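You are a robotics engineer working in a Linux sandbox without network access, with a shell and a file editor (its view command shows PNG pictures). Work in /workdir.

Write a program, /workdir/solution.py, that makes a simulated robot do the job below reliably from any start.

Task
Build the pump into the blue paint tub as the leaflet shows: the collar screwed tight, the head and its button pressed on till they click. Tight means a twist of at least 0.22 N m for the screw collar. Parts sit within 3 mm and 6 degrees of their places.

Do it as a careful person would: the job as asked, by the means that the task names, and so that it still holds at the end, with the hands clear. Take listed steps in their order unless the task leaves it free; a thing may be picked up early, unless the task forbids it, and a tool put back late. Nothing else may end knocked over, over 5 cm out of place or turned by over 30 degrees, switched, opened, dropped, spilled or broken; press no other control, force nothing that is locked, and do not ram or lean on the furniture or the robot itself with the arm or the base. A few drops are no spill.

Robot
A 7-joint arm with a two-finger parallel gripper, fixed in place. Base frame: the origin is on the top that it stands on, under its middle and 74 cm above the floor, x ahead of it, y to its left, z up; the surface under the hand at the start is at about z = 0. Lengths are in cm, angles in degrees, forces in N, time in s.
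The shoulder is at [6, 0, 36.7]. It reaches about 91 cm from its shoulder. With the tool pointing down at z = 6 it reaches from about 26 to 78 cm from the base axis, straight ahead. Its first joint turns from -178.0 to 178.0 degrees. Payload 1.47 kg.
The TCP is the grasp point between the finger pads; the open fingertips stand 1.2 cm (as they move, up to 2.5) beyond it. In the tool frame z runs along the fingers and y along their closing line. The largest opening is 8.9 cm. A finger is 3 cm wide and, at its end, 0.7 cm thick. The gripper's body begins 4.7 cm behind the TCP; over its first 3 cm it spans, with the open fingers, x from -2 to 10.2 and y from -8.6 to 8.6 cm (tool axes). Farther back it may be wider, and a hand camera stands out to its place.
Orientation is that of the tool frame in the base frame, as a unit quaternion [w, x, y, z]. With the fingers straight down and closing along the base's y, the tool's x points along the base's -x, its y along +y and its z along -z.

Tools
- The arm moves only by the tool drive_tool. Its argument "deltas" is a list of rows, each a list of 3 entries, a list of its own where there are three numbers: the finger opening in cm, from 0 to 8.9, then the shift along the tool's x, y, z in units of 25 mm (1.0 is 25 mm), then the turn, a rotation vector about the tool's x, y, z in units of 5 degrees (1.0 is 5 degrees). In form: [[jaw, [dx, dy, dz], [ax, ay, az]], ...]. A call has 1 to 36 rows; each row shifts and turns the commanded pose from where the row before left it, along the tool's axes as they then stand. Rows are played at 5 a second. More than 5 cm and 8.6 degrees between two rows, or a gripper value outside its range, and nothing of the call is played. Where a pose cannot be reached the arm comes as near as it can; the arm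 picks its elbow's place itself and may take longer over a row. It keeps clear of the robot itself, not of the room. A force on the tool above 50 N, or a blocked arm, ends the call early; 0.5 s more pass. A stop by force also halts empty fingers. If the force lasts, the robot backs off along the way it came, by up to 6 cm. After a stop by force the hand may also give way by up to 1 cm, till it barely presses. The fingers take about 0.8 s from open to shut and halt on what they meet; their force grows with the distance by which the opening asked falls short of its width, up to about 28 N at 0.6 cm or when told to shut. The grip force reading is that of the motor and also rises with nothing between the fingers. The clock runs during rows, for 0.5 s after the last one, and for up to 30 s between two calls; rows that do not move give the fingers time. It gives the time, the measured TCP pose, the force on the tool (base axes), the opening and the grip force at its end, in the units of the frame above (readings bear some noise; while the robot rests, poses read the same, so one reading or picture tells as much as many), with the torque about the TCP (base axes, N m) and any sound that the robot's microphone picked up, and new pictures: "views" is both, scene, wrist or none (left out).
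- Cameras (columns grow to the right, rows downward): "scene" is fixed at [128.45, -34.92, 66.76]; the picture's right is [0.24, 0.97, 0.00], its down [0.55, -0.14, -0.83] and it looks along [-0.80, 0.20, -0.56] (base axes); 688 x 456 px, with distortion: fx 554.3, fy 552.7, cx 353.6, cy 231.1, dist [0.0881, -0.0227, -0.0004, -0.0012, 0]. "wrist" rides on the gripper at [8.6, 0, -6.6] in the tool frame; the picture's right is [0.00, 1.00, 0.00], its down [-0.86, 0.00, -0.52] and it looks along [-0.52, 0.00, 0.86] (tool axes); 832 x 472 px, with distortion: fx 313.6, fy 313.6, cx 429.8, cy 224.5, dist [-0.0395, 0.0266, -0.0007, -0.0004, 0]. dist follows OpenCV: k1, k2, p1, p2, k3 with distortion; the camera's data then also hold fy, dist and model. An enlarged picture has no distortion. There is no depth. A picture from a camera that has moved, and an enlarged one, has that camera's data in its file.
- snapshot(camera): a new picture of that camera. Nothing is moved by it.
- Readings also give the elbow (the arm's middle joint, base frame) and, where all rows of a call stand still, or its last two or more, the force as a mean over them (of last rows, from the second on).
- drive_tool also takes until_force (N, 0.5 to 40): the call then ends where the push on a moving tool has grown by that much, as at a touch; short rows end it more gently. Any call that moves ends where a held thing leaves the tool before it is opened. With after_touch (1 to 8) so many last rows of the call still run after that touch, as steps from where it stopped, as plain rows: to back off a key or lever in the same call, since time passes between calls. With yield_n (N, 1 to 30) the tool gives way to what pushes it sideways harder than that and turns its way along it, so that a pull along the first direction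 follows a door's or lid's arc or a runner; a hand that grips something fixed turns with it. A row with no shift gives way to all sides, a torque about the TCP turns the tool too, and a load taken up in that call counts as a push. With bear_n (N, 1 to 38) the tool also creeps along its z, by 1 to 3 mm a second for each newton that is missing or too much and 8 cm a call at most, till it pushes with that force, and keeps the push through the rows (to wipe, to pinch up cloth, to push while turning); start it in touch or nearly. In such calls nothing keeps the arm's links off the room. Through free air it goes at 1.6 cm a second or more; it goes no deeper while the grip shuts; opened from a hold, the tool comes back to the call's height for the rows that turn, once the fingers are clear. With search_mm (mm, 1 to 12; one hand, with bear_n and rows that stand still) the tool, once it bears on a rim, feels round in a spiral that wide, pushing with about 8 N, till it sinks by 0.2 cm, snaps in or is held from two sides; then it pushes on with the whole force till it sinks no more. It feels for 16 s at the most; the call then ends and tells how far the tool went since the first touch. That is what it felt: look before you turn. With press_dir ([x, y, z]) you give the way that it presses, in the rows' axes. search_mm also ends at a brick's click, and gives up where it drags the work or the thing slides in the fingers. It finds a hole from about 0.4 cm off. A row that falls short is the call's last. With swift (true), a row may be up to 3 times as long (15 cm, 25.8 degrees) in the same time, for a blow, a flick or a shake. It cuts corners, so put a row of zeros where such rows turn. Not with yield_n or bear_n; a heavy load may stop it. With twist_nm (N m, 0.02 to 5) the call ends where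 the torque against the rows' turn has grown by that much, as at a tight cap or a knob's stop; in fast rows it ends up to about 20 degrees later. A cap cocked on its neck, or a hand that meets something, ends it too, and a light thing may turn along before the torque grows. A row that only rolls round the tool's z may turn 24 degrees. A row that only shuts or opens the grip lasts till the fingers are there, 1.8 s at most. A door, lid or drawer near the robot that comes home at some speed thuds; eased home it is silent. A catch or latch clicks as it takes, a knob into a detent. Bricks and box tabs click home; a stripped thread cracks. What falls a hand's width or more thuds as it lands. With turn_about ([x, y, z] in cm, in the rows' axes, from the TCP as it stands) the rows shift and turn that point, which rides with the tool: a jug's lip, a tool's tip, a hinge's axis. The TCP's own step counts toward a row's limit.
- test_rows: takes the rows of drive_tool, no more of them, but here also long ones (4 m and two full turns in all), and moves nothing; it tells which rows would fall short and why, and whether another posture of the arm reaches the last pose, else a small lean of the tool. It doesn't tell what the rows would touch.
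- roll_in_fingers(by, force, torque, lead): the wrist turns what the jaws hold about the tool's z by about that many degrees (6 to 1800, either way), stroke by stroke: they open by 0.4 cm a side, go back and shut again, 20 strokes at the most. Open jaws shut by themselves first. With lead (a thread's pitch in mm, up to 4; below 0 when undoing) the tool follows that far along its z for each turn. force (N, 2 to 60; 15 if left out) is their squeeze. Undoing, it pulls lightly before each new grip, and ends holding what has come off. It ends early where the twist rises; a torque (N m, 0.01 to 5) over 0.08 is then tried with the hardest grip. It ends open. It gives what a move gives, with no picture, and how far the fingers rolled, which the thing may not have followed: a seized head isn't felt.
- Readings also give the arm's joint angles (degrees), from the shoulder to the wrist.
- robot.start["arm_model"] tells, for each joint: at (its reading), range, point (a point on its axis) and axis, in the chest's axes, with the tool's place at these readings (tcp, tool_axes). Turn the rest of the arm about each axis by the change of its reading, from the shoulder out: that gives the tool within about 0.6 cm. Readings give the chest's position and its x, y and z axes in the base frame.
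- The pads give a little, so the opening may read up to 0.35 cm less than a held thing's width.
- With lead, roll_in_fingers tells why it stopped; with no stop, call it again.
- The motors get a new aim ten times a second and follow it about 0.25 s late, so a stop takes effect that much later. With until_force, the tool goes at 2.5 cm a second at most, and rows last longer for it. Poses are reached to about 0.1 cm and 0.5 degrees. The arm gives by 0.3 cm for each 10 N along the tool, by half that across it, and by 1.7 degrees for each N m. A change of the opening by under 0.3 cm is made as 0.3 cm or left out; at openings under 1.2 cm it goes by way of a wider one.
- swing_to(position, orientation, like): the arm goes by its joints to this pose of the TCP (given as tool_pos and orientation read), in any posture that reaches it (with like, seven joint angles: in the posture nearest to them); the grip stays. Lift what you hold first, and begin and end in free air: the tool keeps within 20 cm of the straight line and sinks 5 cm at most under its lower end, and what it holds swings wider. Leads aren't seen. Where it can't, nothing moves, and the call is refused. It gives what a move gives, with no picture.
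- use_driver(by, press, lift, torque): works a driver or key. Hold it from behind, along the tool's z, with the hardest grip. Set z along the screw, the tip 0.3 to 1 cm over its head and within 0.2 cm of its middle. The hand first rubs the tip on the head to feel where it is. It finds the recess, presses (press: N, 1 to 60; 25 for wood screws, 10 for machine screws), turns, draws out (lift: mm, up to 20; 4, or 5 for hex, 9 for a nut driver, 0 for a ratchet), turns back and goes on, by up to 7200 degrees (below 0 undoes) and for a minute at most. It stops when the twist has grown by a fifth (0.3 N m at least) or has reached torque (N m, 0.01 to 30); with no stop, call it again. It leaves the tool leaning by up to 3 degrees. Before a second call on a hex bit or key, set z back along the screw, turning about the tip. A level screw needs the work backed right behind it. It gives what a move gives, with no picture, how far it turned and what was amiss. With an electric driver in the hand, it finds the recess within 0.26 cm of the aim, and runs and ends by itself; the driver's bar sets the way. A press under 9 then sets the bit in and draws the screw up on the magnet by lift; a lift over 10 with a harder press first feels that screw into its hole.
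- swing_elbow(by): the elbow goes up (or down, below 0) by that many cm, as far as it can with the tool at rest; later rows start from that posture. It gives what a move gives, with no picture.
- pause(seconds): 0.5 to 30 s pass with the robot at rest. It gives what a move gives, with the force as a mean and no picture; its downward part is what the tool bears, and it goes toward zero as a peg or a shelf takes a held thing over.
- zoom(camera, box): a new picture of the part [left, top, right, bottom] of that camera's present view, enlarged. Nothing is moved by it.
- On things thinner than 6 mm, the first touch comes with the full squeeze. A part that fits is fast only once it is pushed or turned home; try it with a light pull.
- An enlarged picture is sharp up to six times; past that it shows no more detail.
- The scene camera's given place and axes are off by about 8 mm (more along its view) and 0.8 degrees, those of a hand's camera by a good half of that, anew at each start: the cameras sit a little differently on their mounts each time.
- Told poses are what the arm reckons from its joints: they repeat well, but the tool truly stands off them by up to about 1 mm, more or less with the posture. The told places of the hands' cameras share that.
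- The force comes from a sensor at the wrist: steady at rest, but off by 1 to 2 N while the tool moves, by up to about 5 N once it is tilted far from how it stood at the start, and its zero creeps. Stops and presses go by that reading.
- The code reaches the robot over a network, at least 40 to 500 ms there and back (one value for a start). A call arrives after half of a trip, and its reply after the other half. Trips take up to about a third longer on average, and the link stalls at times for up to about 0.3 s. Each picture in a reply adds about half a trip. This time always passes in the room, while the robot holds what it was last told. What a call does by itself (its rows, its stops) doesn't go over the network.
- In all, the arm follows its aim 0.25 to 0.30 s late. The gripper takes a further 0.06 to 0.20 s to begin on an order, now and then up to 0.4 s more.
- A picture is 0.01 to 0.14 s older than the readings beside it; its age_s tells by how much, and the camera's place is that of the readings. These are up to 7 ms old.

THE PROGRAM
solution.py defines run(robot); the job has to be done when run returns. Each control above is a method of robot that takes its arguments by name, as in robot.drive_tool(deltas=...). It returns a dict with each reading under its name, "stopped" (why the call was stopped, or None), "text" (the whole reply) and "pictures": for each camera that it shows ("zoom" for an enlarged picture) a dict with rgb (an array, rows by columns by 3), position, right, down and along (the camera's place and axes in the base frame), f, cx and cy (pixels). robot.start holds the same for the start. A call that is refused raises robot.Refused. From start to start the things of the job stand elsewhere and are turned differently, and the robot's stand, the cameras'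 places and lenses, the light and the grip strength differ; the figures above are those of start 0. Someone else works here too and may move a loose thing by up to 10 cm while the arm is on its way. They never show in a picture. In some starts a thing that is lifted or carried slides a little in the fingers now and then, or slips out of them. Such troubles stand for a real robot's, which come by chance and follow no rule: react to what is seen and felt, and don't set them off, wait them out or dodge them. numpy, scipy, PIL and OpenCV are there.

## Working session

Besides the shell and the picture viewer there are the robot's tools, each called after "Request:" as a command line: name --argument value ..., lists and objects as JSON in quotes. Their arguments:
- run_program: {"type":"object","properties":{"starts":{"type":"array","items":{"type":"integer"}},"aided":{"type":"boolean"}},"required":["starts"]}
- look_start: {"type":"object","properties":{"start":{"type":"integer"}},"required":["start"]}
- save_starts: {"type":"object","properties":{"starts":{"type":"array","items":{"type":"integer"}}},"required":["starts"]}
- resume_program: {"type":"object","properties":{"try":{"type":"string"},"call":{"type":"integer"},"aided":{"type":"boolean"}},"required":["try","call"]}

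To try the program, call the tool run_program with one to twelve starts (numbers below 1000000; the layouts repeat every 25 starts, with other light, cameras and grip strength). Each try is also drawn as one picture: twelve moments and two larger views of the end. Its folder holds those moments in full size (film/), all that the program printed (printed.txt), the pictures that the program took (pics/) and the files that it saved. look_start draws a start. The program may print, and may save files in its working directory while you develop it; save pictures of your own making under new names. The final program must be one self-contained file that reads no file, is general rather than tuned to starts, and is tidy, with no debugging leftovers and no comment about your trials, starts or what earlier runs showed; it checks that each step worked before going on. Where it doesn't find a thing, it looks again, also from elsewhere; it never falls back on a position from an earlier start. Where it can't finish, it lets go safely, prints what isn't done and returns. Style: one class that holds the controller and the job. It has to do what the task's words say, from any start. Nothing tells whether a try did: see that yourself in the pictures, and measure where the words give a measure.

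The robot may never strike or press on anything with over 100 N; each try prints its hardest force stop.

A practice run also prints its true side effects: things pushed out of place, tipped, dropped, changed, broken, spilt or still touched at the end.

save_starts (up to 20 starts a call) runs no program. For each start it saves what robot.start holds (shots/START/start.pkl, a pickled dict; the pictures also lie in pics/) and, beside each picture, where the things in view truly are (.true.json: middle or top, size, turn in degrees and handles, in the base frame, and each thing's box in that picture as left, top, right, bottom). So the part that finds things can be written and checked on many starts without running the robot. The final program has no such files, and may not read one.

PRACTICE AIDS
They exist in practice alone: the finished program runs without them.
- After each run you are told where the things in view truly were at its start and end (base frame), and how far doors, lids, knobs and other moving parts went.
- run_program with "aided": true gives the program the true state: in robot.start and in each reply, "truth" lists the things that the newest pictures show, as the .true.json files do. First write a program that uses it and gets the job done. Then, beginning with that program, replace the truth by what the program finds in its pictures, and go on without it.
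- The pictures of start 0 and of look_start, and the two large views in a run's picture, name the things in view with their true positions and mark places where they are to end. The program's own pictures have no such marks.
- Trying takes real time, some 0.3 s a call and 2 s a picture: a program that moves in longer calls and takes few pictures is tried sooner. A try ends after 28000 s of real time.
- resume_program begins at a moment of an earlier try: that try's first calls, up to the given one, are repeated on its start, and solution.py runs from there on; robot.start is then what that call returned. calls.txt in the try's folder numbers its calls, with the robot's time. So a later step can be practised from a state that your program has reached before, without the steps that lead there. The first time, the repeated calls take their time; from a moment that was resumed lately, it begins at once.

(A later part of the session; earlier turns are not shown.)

```bash
cd /workdir && cat dev/p7_look.py; cat dev/log.py dev/drop.py
```

```text
    # Looking

    def hand_shape(self):
        """The fingers and the gripper's body where they are now, as far as they hide things."""
        half = (GRIPS[self.held][0] if self.held else self.reading["gripper_width"]) / 2
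        tip = fingertip(2 * half)
        finger = prism([(half, tip - 7), (half + 4.2, tip - 7), (half + 0.75, tip), (half, tip)], 1.55)
        return self.placed([finger, dict(finger, frame=spin(180)), slab(3.8, -6, 6, -24, -4.7)], self.tool)

    def zoom_on(self, camera, point, radius):
        """An enlarged picture of what lies within a radius of a point."""
        whole = self.cameras[camera]
        if camera == "wrist":
            whole = dict(whole, told=self.tool @ whole["told"])
        size = np.array(whole["rgb"].shape[1::-1])
        half = size * np.clip(radius * self.scale(whole, point) / size[1], 1 / 12, 1 / 2)
        centre = np.clip(self.project(whole, point), half, size - half)
        reply = self.robot.zoom(camera=camera, box=np.r_[centre - half, centre + half].round().astype(int).tolist())
        return dict(self.view_of(camera, reply["pictures"]["zoom"]), hand=self.hand_shape())

    def both_views(self, point, radius):
        return [self.zoom_on("wrist", point, radius), self.zoom_on("scene", point, radius + 2.5)]

    def look_at(self, point, radius, distance, slant=0, side=None, yaw=None, skip=()):
        """Takes the hand's camera to a distance from a point and gives its picture of it.

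        As far as the arm and the room allow, it looks from slant off the vertical, from the heading side, and with
        the hand turned to yaw. Things other than those in skip are kept out of the line of sight.
        """
        mount = self.cameras["wrist"]["told"] @ self.mounts["wrist"]
        yaws, tilts = grid(np.arange(0, 360, 20), np.arange(-32, 77, 12))
        frames = hand_frame(yaws, tilts)
        outward = -frames[:, :3, :3] @ mount[:3, :3] @ unit(np.array([0, -0.27, 1]))
        eyes = point + distance * outward
        frames[:, :3, 3] = eyes - frames[:, :3, :3] @ mount[:3, 3]
        angles, cost = self.rate(frames, self.opening, 0)
        cost += ((np.degrees(np.arccos(outward[:, 2])) - slant) / 12) ** 2 + abs(angles - self.angles).max(1) / 150
        cost += 20 * self.blocked(self.screens(*skip, self.held), point, eyes)
        cost += np.where(self.hand_room(frames, self.opening) > 2.5, 0, np.inf)
        cost += 0 if side is None else (wrapped(heading(outward) - side) / 30) ** 2
        cost += 0 if yaw is None else (wrapped(yaws - yaw) / 20) ** 2
        self.travel_to_best(frames, angles, cost)
        return self.zoom_on("wrist", point, radius)

    def sweep(self, around, radius, slant=0):
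        """Pictures that between them show the table within a radius of a point, as far as the arm reaches."""
        x, y = grid(np.arange(-12, 97, 6.0), np.arange(-96, 97, 6.0))
        spots = np.c_[x, y, 0 * x + 1.5]
        free = self.room(spots[:, None], 0.0, (*STEPS, *RACKS)) > 1
        spots = spots[free & (abs(np.hypot(x, y) - 57) < 41) & (np.hypot(x - around[0], y - around[1]) < radius)]
        views = []
        for _ in range(14):
            apart = np.linalg.norm(spots[:, None] - spots, axis=2)
            crowd = (apart < 24).sum(1)
            if crowd.max(initial=0) < (3 if views else 1):
                break
            aim = (crowd - 0.02 * (apart * (apart < 24)).sum(1) / crowd).argmax()
            seen = apart[aim] < 9
            with contextlib.suppress(Setback):
                views.append(self.look_at(spots[aim], 22, 52, slant, skip=STEPS))
                eye = self.lens(views[-1])[:3, 3]
                seen |= self.sees(views[-1], spots, 12) & ~self.blocked(self.screens(*STEPS, *RACKS), spots, eye)
            spots = spots[~seen]
        return views

    def find_tub(self):
        """Finds the tub and the leaflet roughly; where the arm hides them, it is drawn in and turned aside."""
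        start, best = self.angles, 0.0
        for turn in (None, 0, 35, -35, 70, -70):
            if turn is not None:
                goal = np.r_[start[0] + turn, DRAWN_IN, start[6]]
                with contextlib.suppress(Setback):
                    self.travel(self.chain(goal[None])[0][0], goal)
            views = [self.zoom_on(camera, 0 * UP, 1000) for camera in ("scene", "wrist")[:1 if turn is None else 2]]
            known, self.things = self.things, {name: self.things[name] for name in ("stand", "column")}
            tubs, self.things = self.find("tub", views), known
            if tubs and tubs[0][0] > 0.6:
                spans = [(60, 4, 180, 10), (4, 1.5, 9, 3), (1.5, 0.5, 3, 1)]
                score, leaflet = self.find_leaflet(views, tubs[0][1], spans)
                if score > best:
                    best = score
                    self.things.update(tub=tubs[0][1], leaflet=leaflet, wall=leaflet)
                if score > 0.3:
                    break
        if "tub" not in self.things:
            raise Setback("the tub was not found")

    def tune_cameras(self):
        """Corrects the cameras' mounts, and the tub's place, by pictures of the tub from all round."""
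        shape, tub = SHAPES["tub"], self.things["tub"]
        middle = tub[:3, 3] + 8 * UP
        views = [self.look_at(middle, 9, distance, slant, yaw=heading(middle) + turn, skip=["tub"])
                 for turn, slant, distance in ((-120, 0, 36), (-60, 25, 30), (0, 10, 40), (60, 25, 30), (120, 0, 36))]
        tub = self.fit(shape, tub, views, [3, 3, 0, 0, 0, 0], 4)
        for _ in range(2):
            tub = self.fit(shape, tub, views, [2, 2, 0.15, 0, 0, 0], 2, mount_play=[0.5] * 6)
        self.report("tuned", [self.support(shape, tub, [view]) for view in views])  # dev
        if min(self.support(shape, tub, [view]) for view in views) < 0.3:
            self.mounts["wrist"] = pose()
            raise Setback("the tub did not look the same from all sides")
        self.things["tub"] = tub
        scene = self.zoom_on("scene", middle, 12)
        for slack in (3, 0.5):
            self.fit(shape, tub, [scene], [0] * 6, slack, mount_play=[0.8, 0.8, 1.2, 0.6, 0.6, 0.6])

    def survey(self):
        """Finds the tub and the leaflet, tunes the cameras, and maps the table."""
        self.find_tub()
        self.tune_cameras()
        self.overviews = self.sweep(self.things["tub"][:3, 3], 54)
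        leaflet = self.find_leaflet(self.overviews, self.things["leaflet"], [(5, 1, 4, 2), (1, 0.25, 1.5, 0.5)])[1]
        self.things.update(leaflet=leaflet, wall=leaflet)
        for name in LOOKS:
            found = self.find(name, self.overviews) if name != "tub" else None
            if found and found[0][0] > 0.6:
                self.things[name] = found[0][1]
        self.table = self.bare_table()

    def bare_table(self):
        """Places all over the table, as far as the overviews show it, that are well inside its edges."""
        x, y = grid(np.arange(-12, 97, 2.5), np.arange(-96, 97, 2.5))
        spots, votes = np.c_[x, y, 0 * x], 0.0
        for view in self.overviews:
            shown = self.sees(view, spots) & ~self.blocked(self.screens(), spots, self.lens(view)[:3, 3])
            votes += shown * (self.sample(self.ground(view), self.project(view, spots[None]))[0] - 0.5)
        corners = [self.skin(piece, 8).reshape(-1, 3) for piece in self.screens("stand", "ball", "spring")]
        hull = cv2.convexHull(np.vstack(corners)[:, :2].astype(np.float32))
        table = (votes > 0) | np.array([cv2.pointPolygonTest(hull, (x, y), False) > 0 for x, y, _ in spots])
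        table = cv2.medianBlur(table.reshape(len(set(y)), -1).astype(np.uint8), 3)
        return spots[cv2.distanceTransform(table, cv2.DIST_L2, 5).ravel() * 2.5 > 12]

    def refresh(self, view, skip):
        """Brings the map up to date on the loose things that have come into a picture or have moved in it."""
        for name in LOOKS:
            if name in self.built or name in (skip, "ball"):
                continue
            known = name in self.things and self.sees(view, self.centre_of(name))
            if not known or self.support(SHAPES[name], self.things[name], [view], self.screens(name)) < 0.25:
                found = self.find(name, [view])
                if found and found[0][0] > (0.85 if known else 1.0):
                    self.things[name] = found[0][1]

    def searches(self, name):
        """Sets of pictures in which to seek a part: first where it was last, then ever farther afield."""
        tub = self.things["tub"][:3, 3]
        if name in self.things:
            self.lost[name] = self.centre_of(name)
            self.things.pop(name)
        last = self.lost.get(name, tub) * [1, 1, 0]
        if name in self.lost:
            with contextlib.suppress(Setback):
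                view = self.look_at(last, 15, 38, skip=STEPS)
                self.refresh(view, name)
                yield [view]
            yield self.sweep(last, 25)
        yield self.sweep(tub, 54, 20)
        yield self.sweep(tub, 90)

    def locate(self, name):
        """Finds a loose part and takes its pose from close by."""
        size = self.middle(SHAPES[name])[1]
        for views in self.searches(name):
            visited = []
            for score, guess in self.find(name, views):
                centre = self.centre_of(name, guess)
                if score < 0.45 or len(visited) > 3 or any(np.linalg.norm(centre - other) < 3 for other in visited):
                    continue
                visited.append(centre)
                with contextlib.suppress(Setback):
                    close = self.look_at(centre, size + 2.5, 20 + size, 32)
                    others = [view for view in views if self.sees(view, centre)]
                    rough = self.find(name, [close], [guess])[:3]
                    found = [self.pin_down(name, frame, close, others) for _, frame in rough]
                    frame, shown = max(found, key=lambda each: each[1])
                    self.report(name, score, found, close)  # dev
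                    if shown > 0.5 + 0.5 * self.doubt(name, frame, [close]):
                        self.things[name], self.sights = frame, [close, *others]
                        return
        raise Setback(f"the {name} was not found")

    def report(self, *what):  # dev
        pass  # dev
  # dev
    def measure(self, shape, frame, views, play, slack, screens, axes=np.eye(3)):
        """Fits a shape to those of the views that show it; gives its pose and the best view's support."""
        fitted = self.fit(shape, frame, views, play, slack, screens, axes)
        supports = [self.support(shape, fitted, [view], screens) for view in views]
        if len(views) > 1 and min(supports) < 0.3:
            options = [self.measure(shape, frame, [view], play, slack, screens, axes) for view in views]
            return max(options, key=lambda option: option[1])
        return fitted, max(supports)

    def shift_stack(self, shift):
        for name in self.built:
            self.things[name] = pose(shift * [1, 1, 0]) @ self.things[name]

    def measure_stack(self, views, slack):
        """The shift of the tub, with what is built into it, from where the map has it; and the support for that."""
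        shape = [piece for name in self.built if name not in IN_BORE for piece in self.shape_of(name)]
        frame, shown = self.measure(shape, pose(), views, [0.5, 0.5, 0, 0, 0, 0], slack, self.screens(*self.built))
        self.report("stack", frame, shown, views)  # dev
        return frame[:3, 3], shown

    def follow_tub(self):
        """Makes sure by the scene camera that the tub still stands where it did, and finds it anew if not."""
        tub = self.things["tub"][:3, 3]
        shift, shown = self.measure_stack([self.zoom_on("scene", tub + 10 * UP, 12)], 0.6)
        if shown > 0.3 and abs(shift).max() < 0.5:
            return
        for distance, radius, slant in ((45, 20, 0), (34, 11, 25), (52, 30, 15), (34, 11, 25)):
            view = self.look_at(self.things["tub"][:3, 3] + 9 * UP, radius, distance, slant, skip=[*STEPS, "tub"])
            shift, shown = self.measure_stack([view], 1.0)
            if shown > 0.45:
                self.shift_stack(shift)
                return
            stack = {name: self.things.pop(name) for name in self.built}
            found = self.find("tub", [view])
            self.things.update(stack)
            if found and found[0][0] > 0.5:
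                self.shift_stack(found[0][1][:3, 3] - self.things["tub"][:3, 3])
        raise Setback("the tub is not where it was")

    def label_heading(self):
        """The heading of the middle of the tub's label, from where its white meets the tub's blue."""
        tub, angles = self.things["tub"][:3, 3], np.arange(0, 360, 0.5)
        wall = tub + 7 * level(angles) + np.arange(4.5, 9.6, 0.5)[:, None, None] * UP
        covered = abs(wrapped(angles[:, None] - angles)) < LABEL_HALF
        votes, weights = np.zeros(len(angles)), np.zeros(len(angles))
        view = self.zoom_on("scene", tub + 7 * UP, 9)
        for looks in range(5):
            eye = self.lens(view)[:3, 3]
            hidden = self.blocked([*self.screens("tub"), *view["hand"]], wall.reshape(-1, 3), eye)
            weight = np.clip((unit(eye - wall) * level(angles)).sum(2) - 0.25, 0, 1) * self.scale(view, tub + 7 * UP)
            weight *= ~hidden.reshape(weight.shape) & self.sees(view, wall)
            votes += (weight * (1 - 2 * self.sample(self.likeness(view, "blue"), self.project(view, wall)))).sum(0)
            weights += weight.sum(0)
            score = covered @ (votes / np.maximum(weights, 20))
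            middle = heading(level(angles[score > score.max() - 0.5]).sum(0))
            if looks > 1 and score.max() - score[abs(wrapped(angles - middle)) > 4].max() > 4:
                return middle
            side = middle + (-1) ** looks * LABEL_HALF
            view = self.look_at(tub + 7 * UP + 4 * level(side), 9, 28, 50, side, skip=["tub"])
        raise Setback("the label's ends were not seen")

    def in_bore(self, name):
        """Looks down the barrel, whose bottom is black: the ball shows as a grey disc, the spring as a grey ring."""
        view = self.look_at(self.things["barrel"][:3, 3] * [1, 1, 0] + MOUTH * UP, 2.5, 18, skip=[*STEPS, "tub"])
        barrel, shown = self.measure(SHAPES["barrel"], self.things["barrel"], [view], [0.3, 0.3, 0.05, 0, 0, 0], 0.6,
                                     self.shape_of("tub"))

        def lightness(radii, height):
            rings = barrel[:3, 3] * [1, 1, 0] + np.multiply.outer(radii, level(np.arange(0, 360, 10.0))) + height * UP
            return np.median(self.sample(view["rgb"], self.project(view, rings)).mean(2))

        radii, height = IN_BORE[name]
        share = lightness(radii, height) / lightness([1.7], MOUTH)
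        self.report("bore", name, shown, share, view)  # dev
        return shown > 0.5 and 0.16 < share < 0.6

    def seated(self, name, height):
        """Looks whether a part sits on the tub's axis, upright and at a height; if so, notes its pose."""
        axis = self.things["barrel" if "barrel" in self.built else "tub"][:3, 3] * [1, 1, 0]
        frame = guess = pose(axis + (height + self.things["tub"][2, 3]) * UP) @ spin(self.label)
        if name in IN_BORE:
            there = self.in_bore(name)
        else:
            point = axis + (height + self.top_of(name) - 1) * UP
            views = self.both_views(point, 5)
            play = [0.2, 0.2, 0.3, 3, 3, 5 * (name == "head")]
            frame, shown = self.measure(SHAPES[name], guess, views, play, 0.4, self.screens(name))
            self.report("seated", name, frame, shown, views)  # dev
            off = frame[:3, 3] - guess[:3, 3]
            there = np.hypot(*off[:2]) < 0.45 and -0.4 < off[2] < 0.5 and lean_of(frame) < 7
            there = there and shown > 0.6 and self.coloured(name, frame, views) > 0.3
        if there:
            self.things[name] = frame
        return there

    def in_place(self, name, heights):
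        """Whether a part sits on the tub at one of some heights, as seen from here or else from two other sides."""
        for slant in (None, 35, 50):
            if slant:
                self.follow_tub()
                top = self.things["tub"][:3, 3] + (heights[0] + self.top_of(name)) * UP
                self.look_at(top, 5, 22, slant, skip=[*STEPS, "tub"])
            if any(self.seated(name, height) for height in heights):
                return True
        return False
import sys; sys.path.insert(0,'/workdir/dev')
from ov import *
import pump, traceback, builtins
OUT=None
def say(*a,**k):
    global OUT
    if OUT is None: OUT=open('log.txt','w')
    builtins.print(*a,**k,file=OUT); OUT.flush()
class Tap:
    def __init__(s,r,b): s.r=r; s.b=b; s.start=r.start; s.Refused=r.Refused
    def __getattr__(s,k):
        f=getattr(s.r,k)
        def g(**kw):
            s.b.before(k,kw)
            try: out=f(**kw)
            except s.r.Refused as e: say('   REFUSED',k,str(e)[:60],s.b.angles.round(),np.round(kw.get('like',0)),np.round(kw.get('position',0))); raise
            s.b.calls+=1; s.b.tr(out)
            if out.get('stopped') and ('until_force' not in kw or 'left' in out['stopped']): say('   STOPPED',k,out['stopped'],out['tool_pos'],out['force'])
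            if out.get('heard'): say('   heard',out['heard'],k)
            return out
        return g
class Log(PumpBuilder):
    def __init__(s,robot):
        s.truth={}; s.calls=0; s.n=0; s.t0=time.time(); s.tr(robot.start); super().__init__(Tap(robot,s))
        pickle.dump({k:v for k,v in robot.start.items()},open('start.pkl','wb'))
        def pr(*a): say(s.stamp(),'!!',*a); builtins.print(s.stamp(),*a)
        pump.print=pr
    def before(s,k,kw): pass
    def tr(s,r):
        for t in r.get('truth',[]) or []:
            if t['name'] in NAMES:
                n=NAMES[t['name']]
                if n in s.truth and n!=getattr(s,'now',None) and n not in getattr(s,'built',[])[1:] and np.linalg.norm(np.subtract(t['centre'],s.truth[n]['centre']))>1: say('   MOVED',n,s.truth[n]['centre'],t['centre'],s.truth[n]['yaw'],t['yaw'],s.calls)
                s.truth[n]=t
    def err(s,n,F):
        if n not in s.truth: return ''
        T=tpose(s.truth[n])
        if n=='head': T=pose(s.truth[n]['centre'],(0,0,s.truth[n]['yaw']-90))@pose(turn=(0,s.truth[n]['tilt'],0))@pose((-3.15,0,-1.8))
        d=s.centre_of(n,F)-s.centre_of(n,T)
        return 'err %s lean %.0f/%.0f'%(d,lean_of(F),s.truth[n]['tilt'])+(' yaw %.1f'%wrapped(heading(F[:3,0])-heading(T[:3,0])) if n not in STEPS and n!='tub' or n=='head' else '')
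    def keep(s,tag,views,shapes):
        s.n+=1
        ims=[draw(s,v,shapes) for v in views] if tag!='survey' else []
        for k,im in enumerate(ims): cv2.imwrite('v%03d_%s_%d.jpg'%(s.n,tag,k),im)
        slim=[{k:(v[k] if k!='rgb' else None) for k in('camera','told','f','centre','hand','rgb')}|{'raw':v['raw']} for v in views]
        pickle.dump(dict(views=slim,things=dict(s.things),mounts=dict(s.mounts),truth=dict(s.truth),tool=s.tool,hold=s.hold,held=s.held,built=list(s.built),angles=s.angles,opening=s.opening,label=s.label,table=s.table,width=s.width,calls=s.calls),open('v%03d_%s.pkl'%(s.n,tag),'wb'))
    def view_of(s,c,p): return dict(super().view_of(c,p),raw=p['rgb'])
    def stamp(s): return '[%d|%.0f|%.0f|v%d]'%(s.calls,s.reading['time_s'],time.time()-s.t0,s.n+1)
    def stack_shape(s): return [p for n in s.built if n not in IN_BORE for p in s.shape_of(n)]
    def report(s,k,*a):
        r=s.reading
        if k in STEPS:
            score,found,close=a; found=sorted(found,key=lambda x:-x[1])
            say(s.stamp(),'locate',k,'%.2f'%score,['%.2f@%.0f'%(x[1],lean_of(x[0])) for x in found],found[0][0][:3,3],s.err(k,found[0][0]))
            s.keep('loc_'+k,[close],[s.placed(SHAPES[k],found[0][0])])
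        elif k=='pick':
            n,F,v=a; say(s.stamp(),'pick',n,'sup %.2f'%s.support(SHAPES[n],F,[v],s.screens(n)),'d %.2f'%np.linalg.norm(s.centre_of(n,F)-s.centre_of(n)),s.err(n,F),'tool lean %.0f'%(180-lean_of(s.tool))); s.keep('pick_'+n,[v],[s.placed(SHAPES[n],F)])
        elif k=='stack':
            say('   stack',[v['camera'] for v in a[2]],a[0][:2,3],'%.2f'%a[1],s.err('tub',a[0]@s.things['tub'])[:24])
            if a[1]<.4: s.keep('stack',a[2],[s.placed(s.stack_shape(),a[0])])
        elif k=='held':
            n,F,sh,V=a; u=s.seat_under(n)[0]; d=np.linalg.inv(s.tool)@F
            say(s.stamp(),'held',n,'sup',['%.2f'%s.support(SHAPES[n],F,[v],s.screens(n)) for v in V],s.err(n,F),'slid',s.centre_of(n,d)-s.centre_of(n,s.hold),turn_between(s.hold,d).round(1),'|',u,s.err(u,s.things[u]))
            s.keep('held_'+n,V,[s.placed(SHAPES[n],F),s.stack_shape()])
        elif k=='entry': say('   entry',a[1][:2],'z %.2f'%s.things[a[0]][2,3],s.felt(),r['stopped'] and 'stop')
        elif k=='lowered': say('   lowered z %.2f want %.2f'%(s.things[a[0]][2,3],a[1]),s.felt(),r['stopped'] and 'stop')
        elif k=='seated':
            n,F,sh,V=a; say(s.stamp(),'seated',n,'%.2f/%.2f'%(sh,s.coloured(n,F,V)),F[:3,3]-s.things['tub'][:3,3]*[1,1,0],s.err(n,F)); s.keep('seat_'+n,V,[s.placed(SHAPES[n],F)])
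        elif k=='bore': say(s.stamp(),'bore',a[0],'sup %.2f share %.2f'%a[1:3]); s.keep('bore_'+a[0],[a[3]],[])
        elif k=='spout': say(s.stamp(),'spout sup %.2f off %.1f'%a[1:3],s.err('head',a[0])); s.keep('spout',[a[3]],[s.placed(SHAPES['head'],a[0])])
        elif k=='rolled': say('   rolled',r.get('fingers rolled'),r.get('strokes'),(r['stopped'] or '')[:20],r['tool_pos'],s.angles[6])
        elif k=='twist': say('   tw %.2f/%.0f'%a,end='')
        elif k=='press': say(' %.2f/%.0f'%(s.tool[2,3],s.felt()[2]),end='')
        elif k=='tuned': say(s.stamp(),'tuned',np.round(a[0],2))
        else: say('   ',k,*a)
    def survey(s):
        super().survey(); say(s.stamp(),'survey',len(s.overviews),'views; mounts',*[np.r_[m[:3,3],turn_between(pose(),m)] for m in s.mounts.values()])
        for n in ('tub','leaflet',*RACKS,*STEPS):
            if n not in s.things: say('   ',n,'MISSING')
            elif n in s.truth and (np.linalg.norm(s.centre_of(n)-s.centre_of(n,tpose(s.truth[n])))>.8 or n=='tub'): say('   ',n,s.err(n,s.things[n]))
        s.keep('survey',s.overviews,[])
    def label_heading(s):
        h=super().label_heading(); say(s.stamp(),'label %.1f'%h,'err %.1f'%wrapped(h-s.truth['tub']['yaw']+90) if s.truth else ''); return h
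    def build_in(s,n):
        s.now=n; say(s.stamp(),'==',n); s.keep('begin_'+n,[],[]); super().build_in(n)
    def seated(s,n,h):
        ok=super().seated(n,h)
        if not ok: say('   NOT SEATED',h)
        return ok
    def travel_to_best(s,f,a,c):
        try: super().travel_to_best(f,a,c)
        except Setback as e:
            if 'no clear' in str(e):
                say(s.stamp(),'NOWAY finite',np.isfinite(c).sum(),'from',s.angles.round(),sys._getframe(1).f_code.co_name); s.keep('noway',[],[]); pickle.dump((f,a,c),open('v%03d_noway_goals.pkl'%s.n,'wb'))
            raise
    def plan(s,n,direct,*a):
        t=time.time()
        if direct and not a: s.keep('plan_'+n,[],[])
        p=super().plan(n,direct,*a); say('   plan',n,'direct' if direct else 'REGRASP','cramped'*bool(a),*(('lean %.0f'%(180-lean_of(p[2])),p[2][:3,3]) if p else ['NONE']),'%.1fs'%(time.time()-t)); return p
def run(robot,cls=Log):
    b=cls(robot)
    try: left=b.build(); pump.print('DONE' if not left else left)
    except Exception: pump.print(traceback.format_exc())
def resumed(robot,path,cls=Log):
    d=os.path.dirname(path); st=pickle.load(open(d+'/start.pkl','rb'))
    class R:
        start=st; Refused=robot.Refused
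        def __getattr__(s,k): return getattr(robot,k)
    b=cls(R()); D=pickle.load(open(path,'rb'))
    for k in('things','mounts','hold','held','built','truth','label','opening','width','table'): setattr(b,k,D[k])
    b.overviews=state(glob.glob(d+'/v*_survey.pkl')[0])[1]
    b.note(b.robot.pause(seconds=.5)); return b
from log import *
import zlib
class Drop(Log):
    """Forces low drops: each listed part is let go once, after the lift, some of them tilted."""
    parts=('ball','spring','piston','bush','collar','sleeve','head','button','barrel')
    def __init__(s,robot):
        super().__init__(robot); s.rg=np.random.default_rng(zlib.crc32(repr(robot.start['joint angles']).encode())+SEED); s.todo=set(s.parts)
    def pick(s,n,*a):
        super().pick(n,*a)
        if n not in s.todo: return
        s.todo.remove(n); tilt=s.rg.choice([0,0,25,45])*s.rg.choice([-1,1]); up=s.rg.uniform(0,3)
        for t in (tilt,-tilt,tilt/2,0):
            T=raised(s.tool,up)@pose(turn=(0,t,0)); ang,c=s.postures(T[None],s.angles)
            if np.isfinite(c[0]) and s.path_room(ang)[0]>1: s.glide(T); break
        say(s.stamp(),'FORCED DROP',n,t,s.things[n][:3,3].round())
        z=[[0,0,0],[0,0,0]]
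        s.robot.drive_tool(deltas=[[min(8.9,s.width+2),*z]]*3); s.robot.drive_tool(deltas=[[0,*z]]*3)
        s.drive([STILL])
SEED=0
def run(robot):
    import log; log.run(robot,Drop)
```

```bash
cd /workdir && cp dev/final_out.py solution.py && cp dev/final_out.py dev/final_v2.py
```

```text
(no output)
```

Request:
run_program --starts '[25,26]'

```text
start 25: the program ran to its end; ended at 780 s after 603 calls; force stops 0; side effects: none; picture: runs/022_start25/film.png
truly, at the start (base frame, cm): blue paint tub middle [40.7, -32.8, 7.5], turned -64.0 degrees; pump barrel middle [60.8, -30.5, 1.9], turned 139.0 degrees; valve ball middle [76.6, -27.6, 0.7], turned -174.0 degrees; pump spring middle [34.3, 1.8, 1.0], turned 162.0 degrees; pump piston middle [39.6, -50.4, 4.3], turned -101.0 degrees; guide bush middle [48.3, -11.6, 1.0], turned -126.0 degrees; lock sleeve middle [39.3, 4.3, 1.3], turned -55.0 degrees; screw collar middle [58.2, -23.1, 1.5], turned -138.0 degrees; pump head middle [22.8, -18.1, 5.6], turned -107.0 degrees; blue button middle [58.9, -52.4, 0.9], turned -86.0 degrees; peg rack middle [28.2, -11.4, 2.7], turned 163.0 degrees
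truly, at the end (base frame, cm): blue paint tub middle [40.7, -32.8, 7.5], turned -71.0 degrees; lock sleeve middle [40.6, -32.9, 17.9], turned -53.0 degrees; screw collar middle [40.7, -32.8, 15.1], turned 57.0 degrees; pump head middle [37.6, -34.0, 21.3], turned -70.0 degrees; blue button middle [40.5, -32.9, 23.4], turned -86.0 degrees; leaflet middle [15.8, -37.1, 13.3], turned 137.0 degrees; peg rack middle [28.2, -11.4, 2.7], turned 163.0 degrees; well rack middle [53.8, -41.0, 2.4], turned 135.0 degrees
The pump is built in.

start 26: the program ran to its end; ended at 820 s after 593 calls; force stops 0; side effects: none; picture: runs/022_start26/film.png
truly, at the start (base frame, cm): blue paint tub middle [51.9, 22.8, 7.5], turned 56.0 degrees; pump barrel middle [28.4, 46.8, 1.5], turned 85.0 degrees; pump spring middle [83.7, 28.6, 2.0], turned 119.0 degrees; pump piston middle [34.3, 15.5, 4.3], turned -106.0 degrees; guide bush middle [51.8, 41.9, 1.0], turned 155.0 degrees; lock sleeve middle [74.2, 9.3, 1.3], turned -153.0 degrees; screw collar middle [16.7, 48.5, 1.5], turned -4.0 degrees; pump head middle [74.3, 33.2, 5.6], turned 85.0 degrees; blue button middle [18.0, 31.8, 0.9], turned 52.0 degrees
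truly, at the end (base frame, cm): blue paint tub middle [51.9, 22.6, 7.5], turned 50.0 degrees; lock sleeve middle [52.0, 22.6, 17.9], turned 160.0 degrees; screw collar middle [51.9, 22.6, 15.1], turned 58.0 degrees; pump head middle [54.4, 20.6, 21.3], turned 52.0 degrees; blue button middle [52.0, 22.5, 23.4], turned -65.0 degrees; well rack middle [28.0, 31.0, 2.4], turned 0.0 degrees; peg rack middle [70.5, 25.5, 2.7], turned -5.0 degrees
setback: the bush is no longer where it was
The pump is built in.
```

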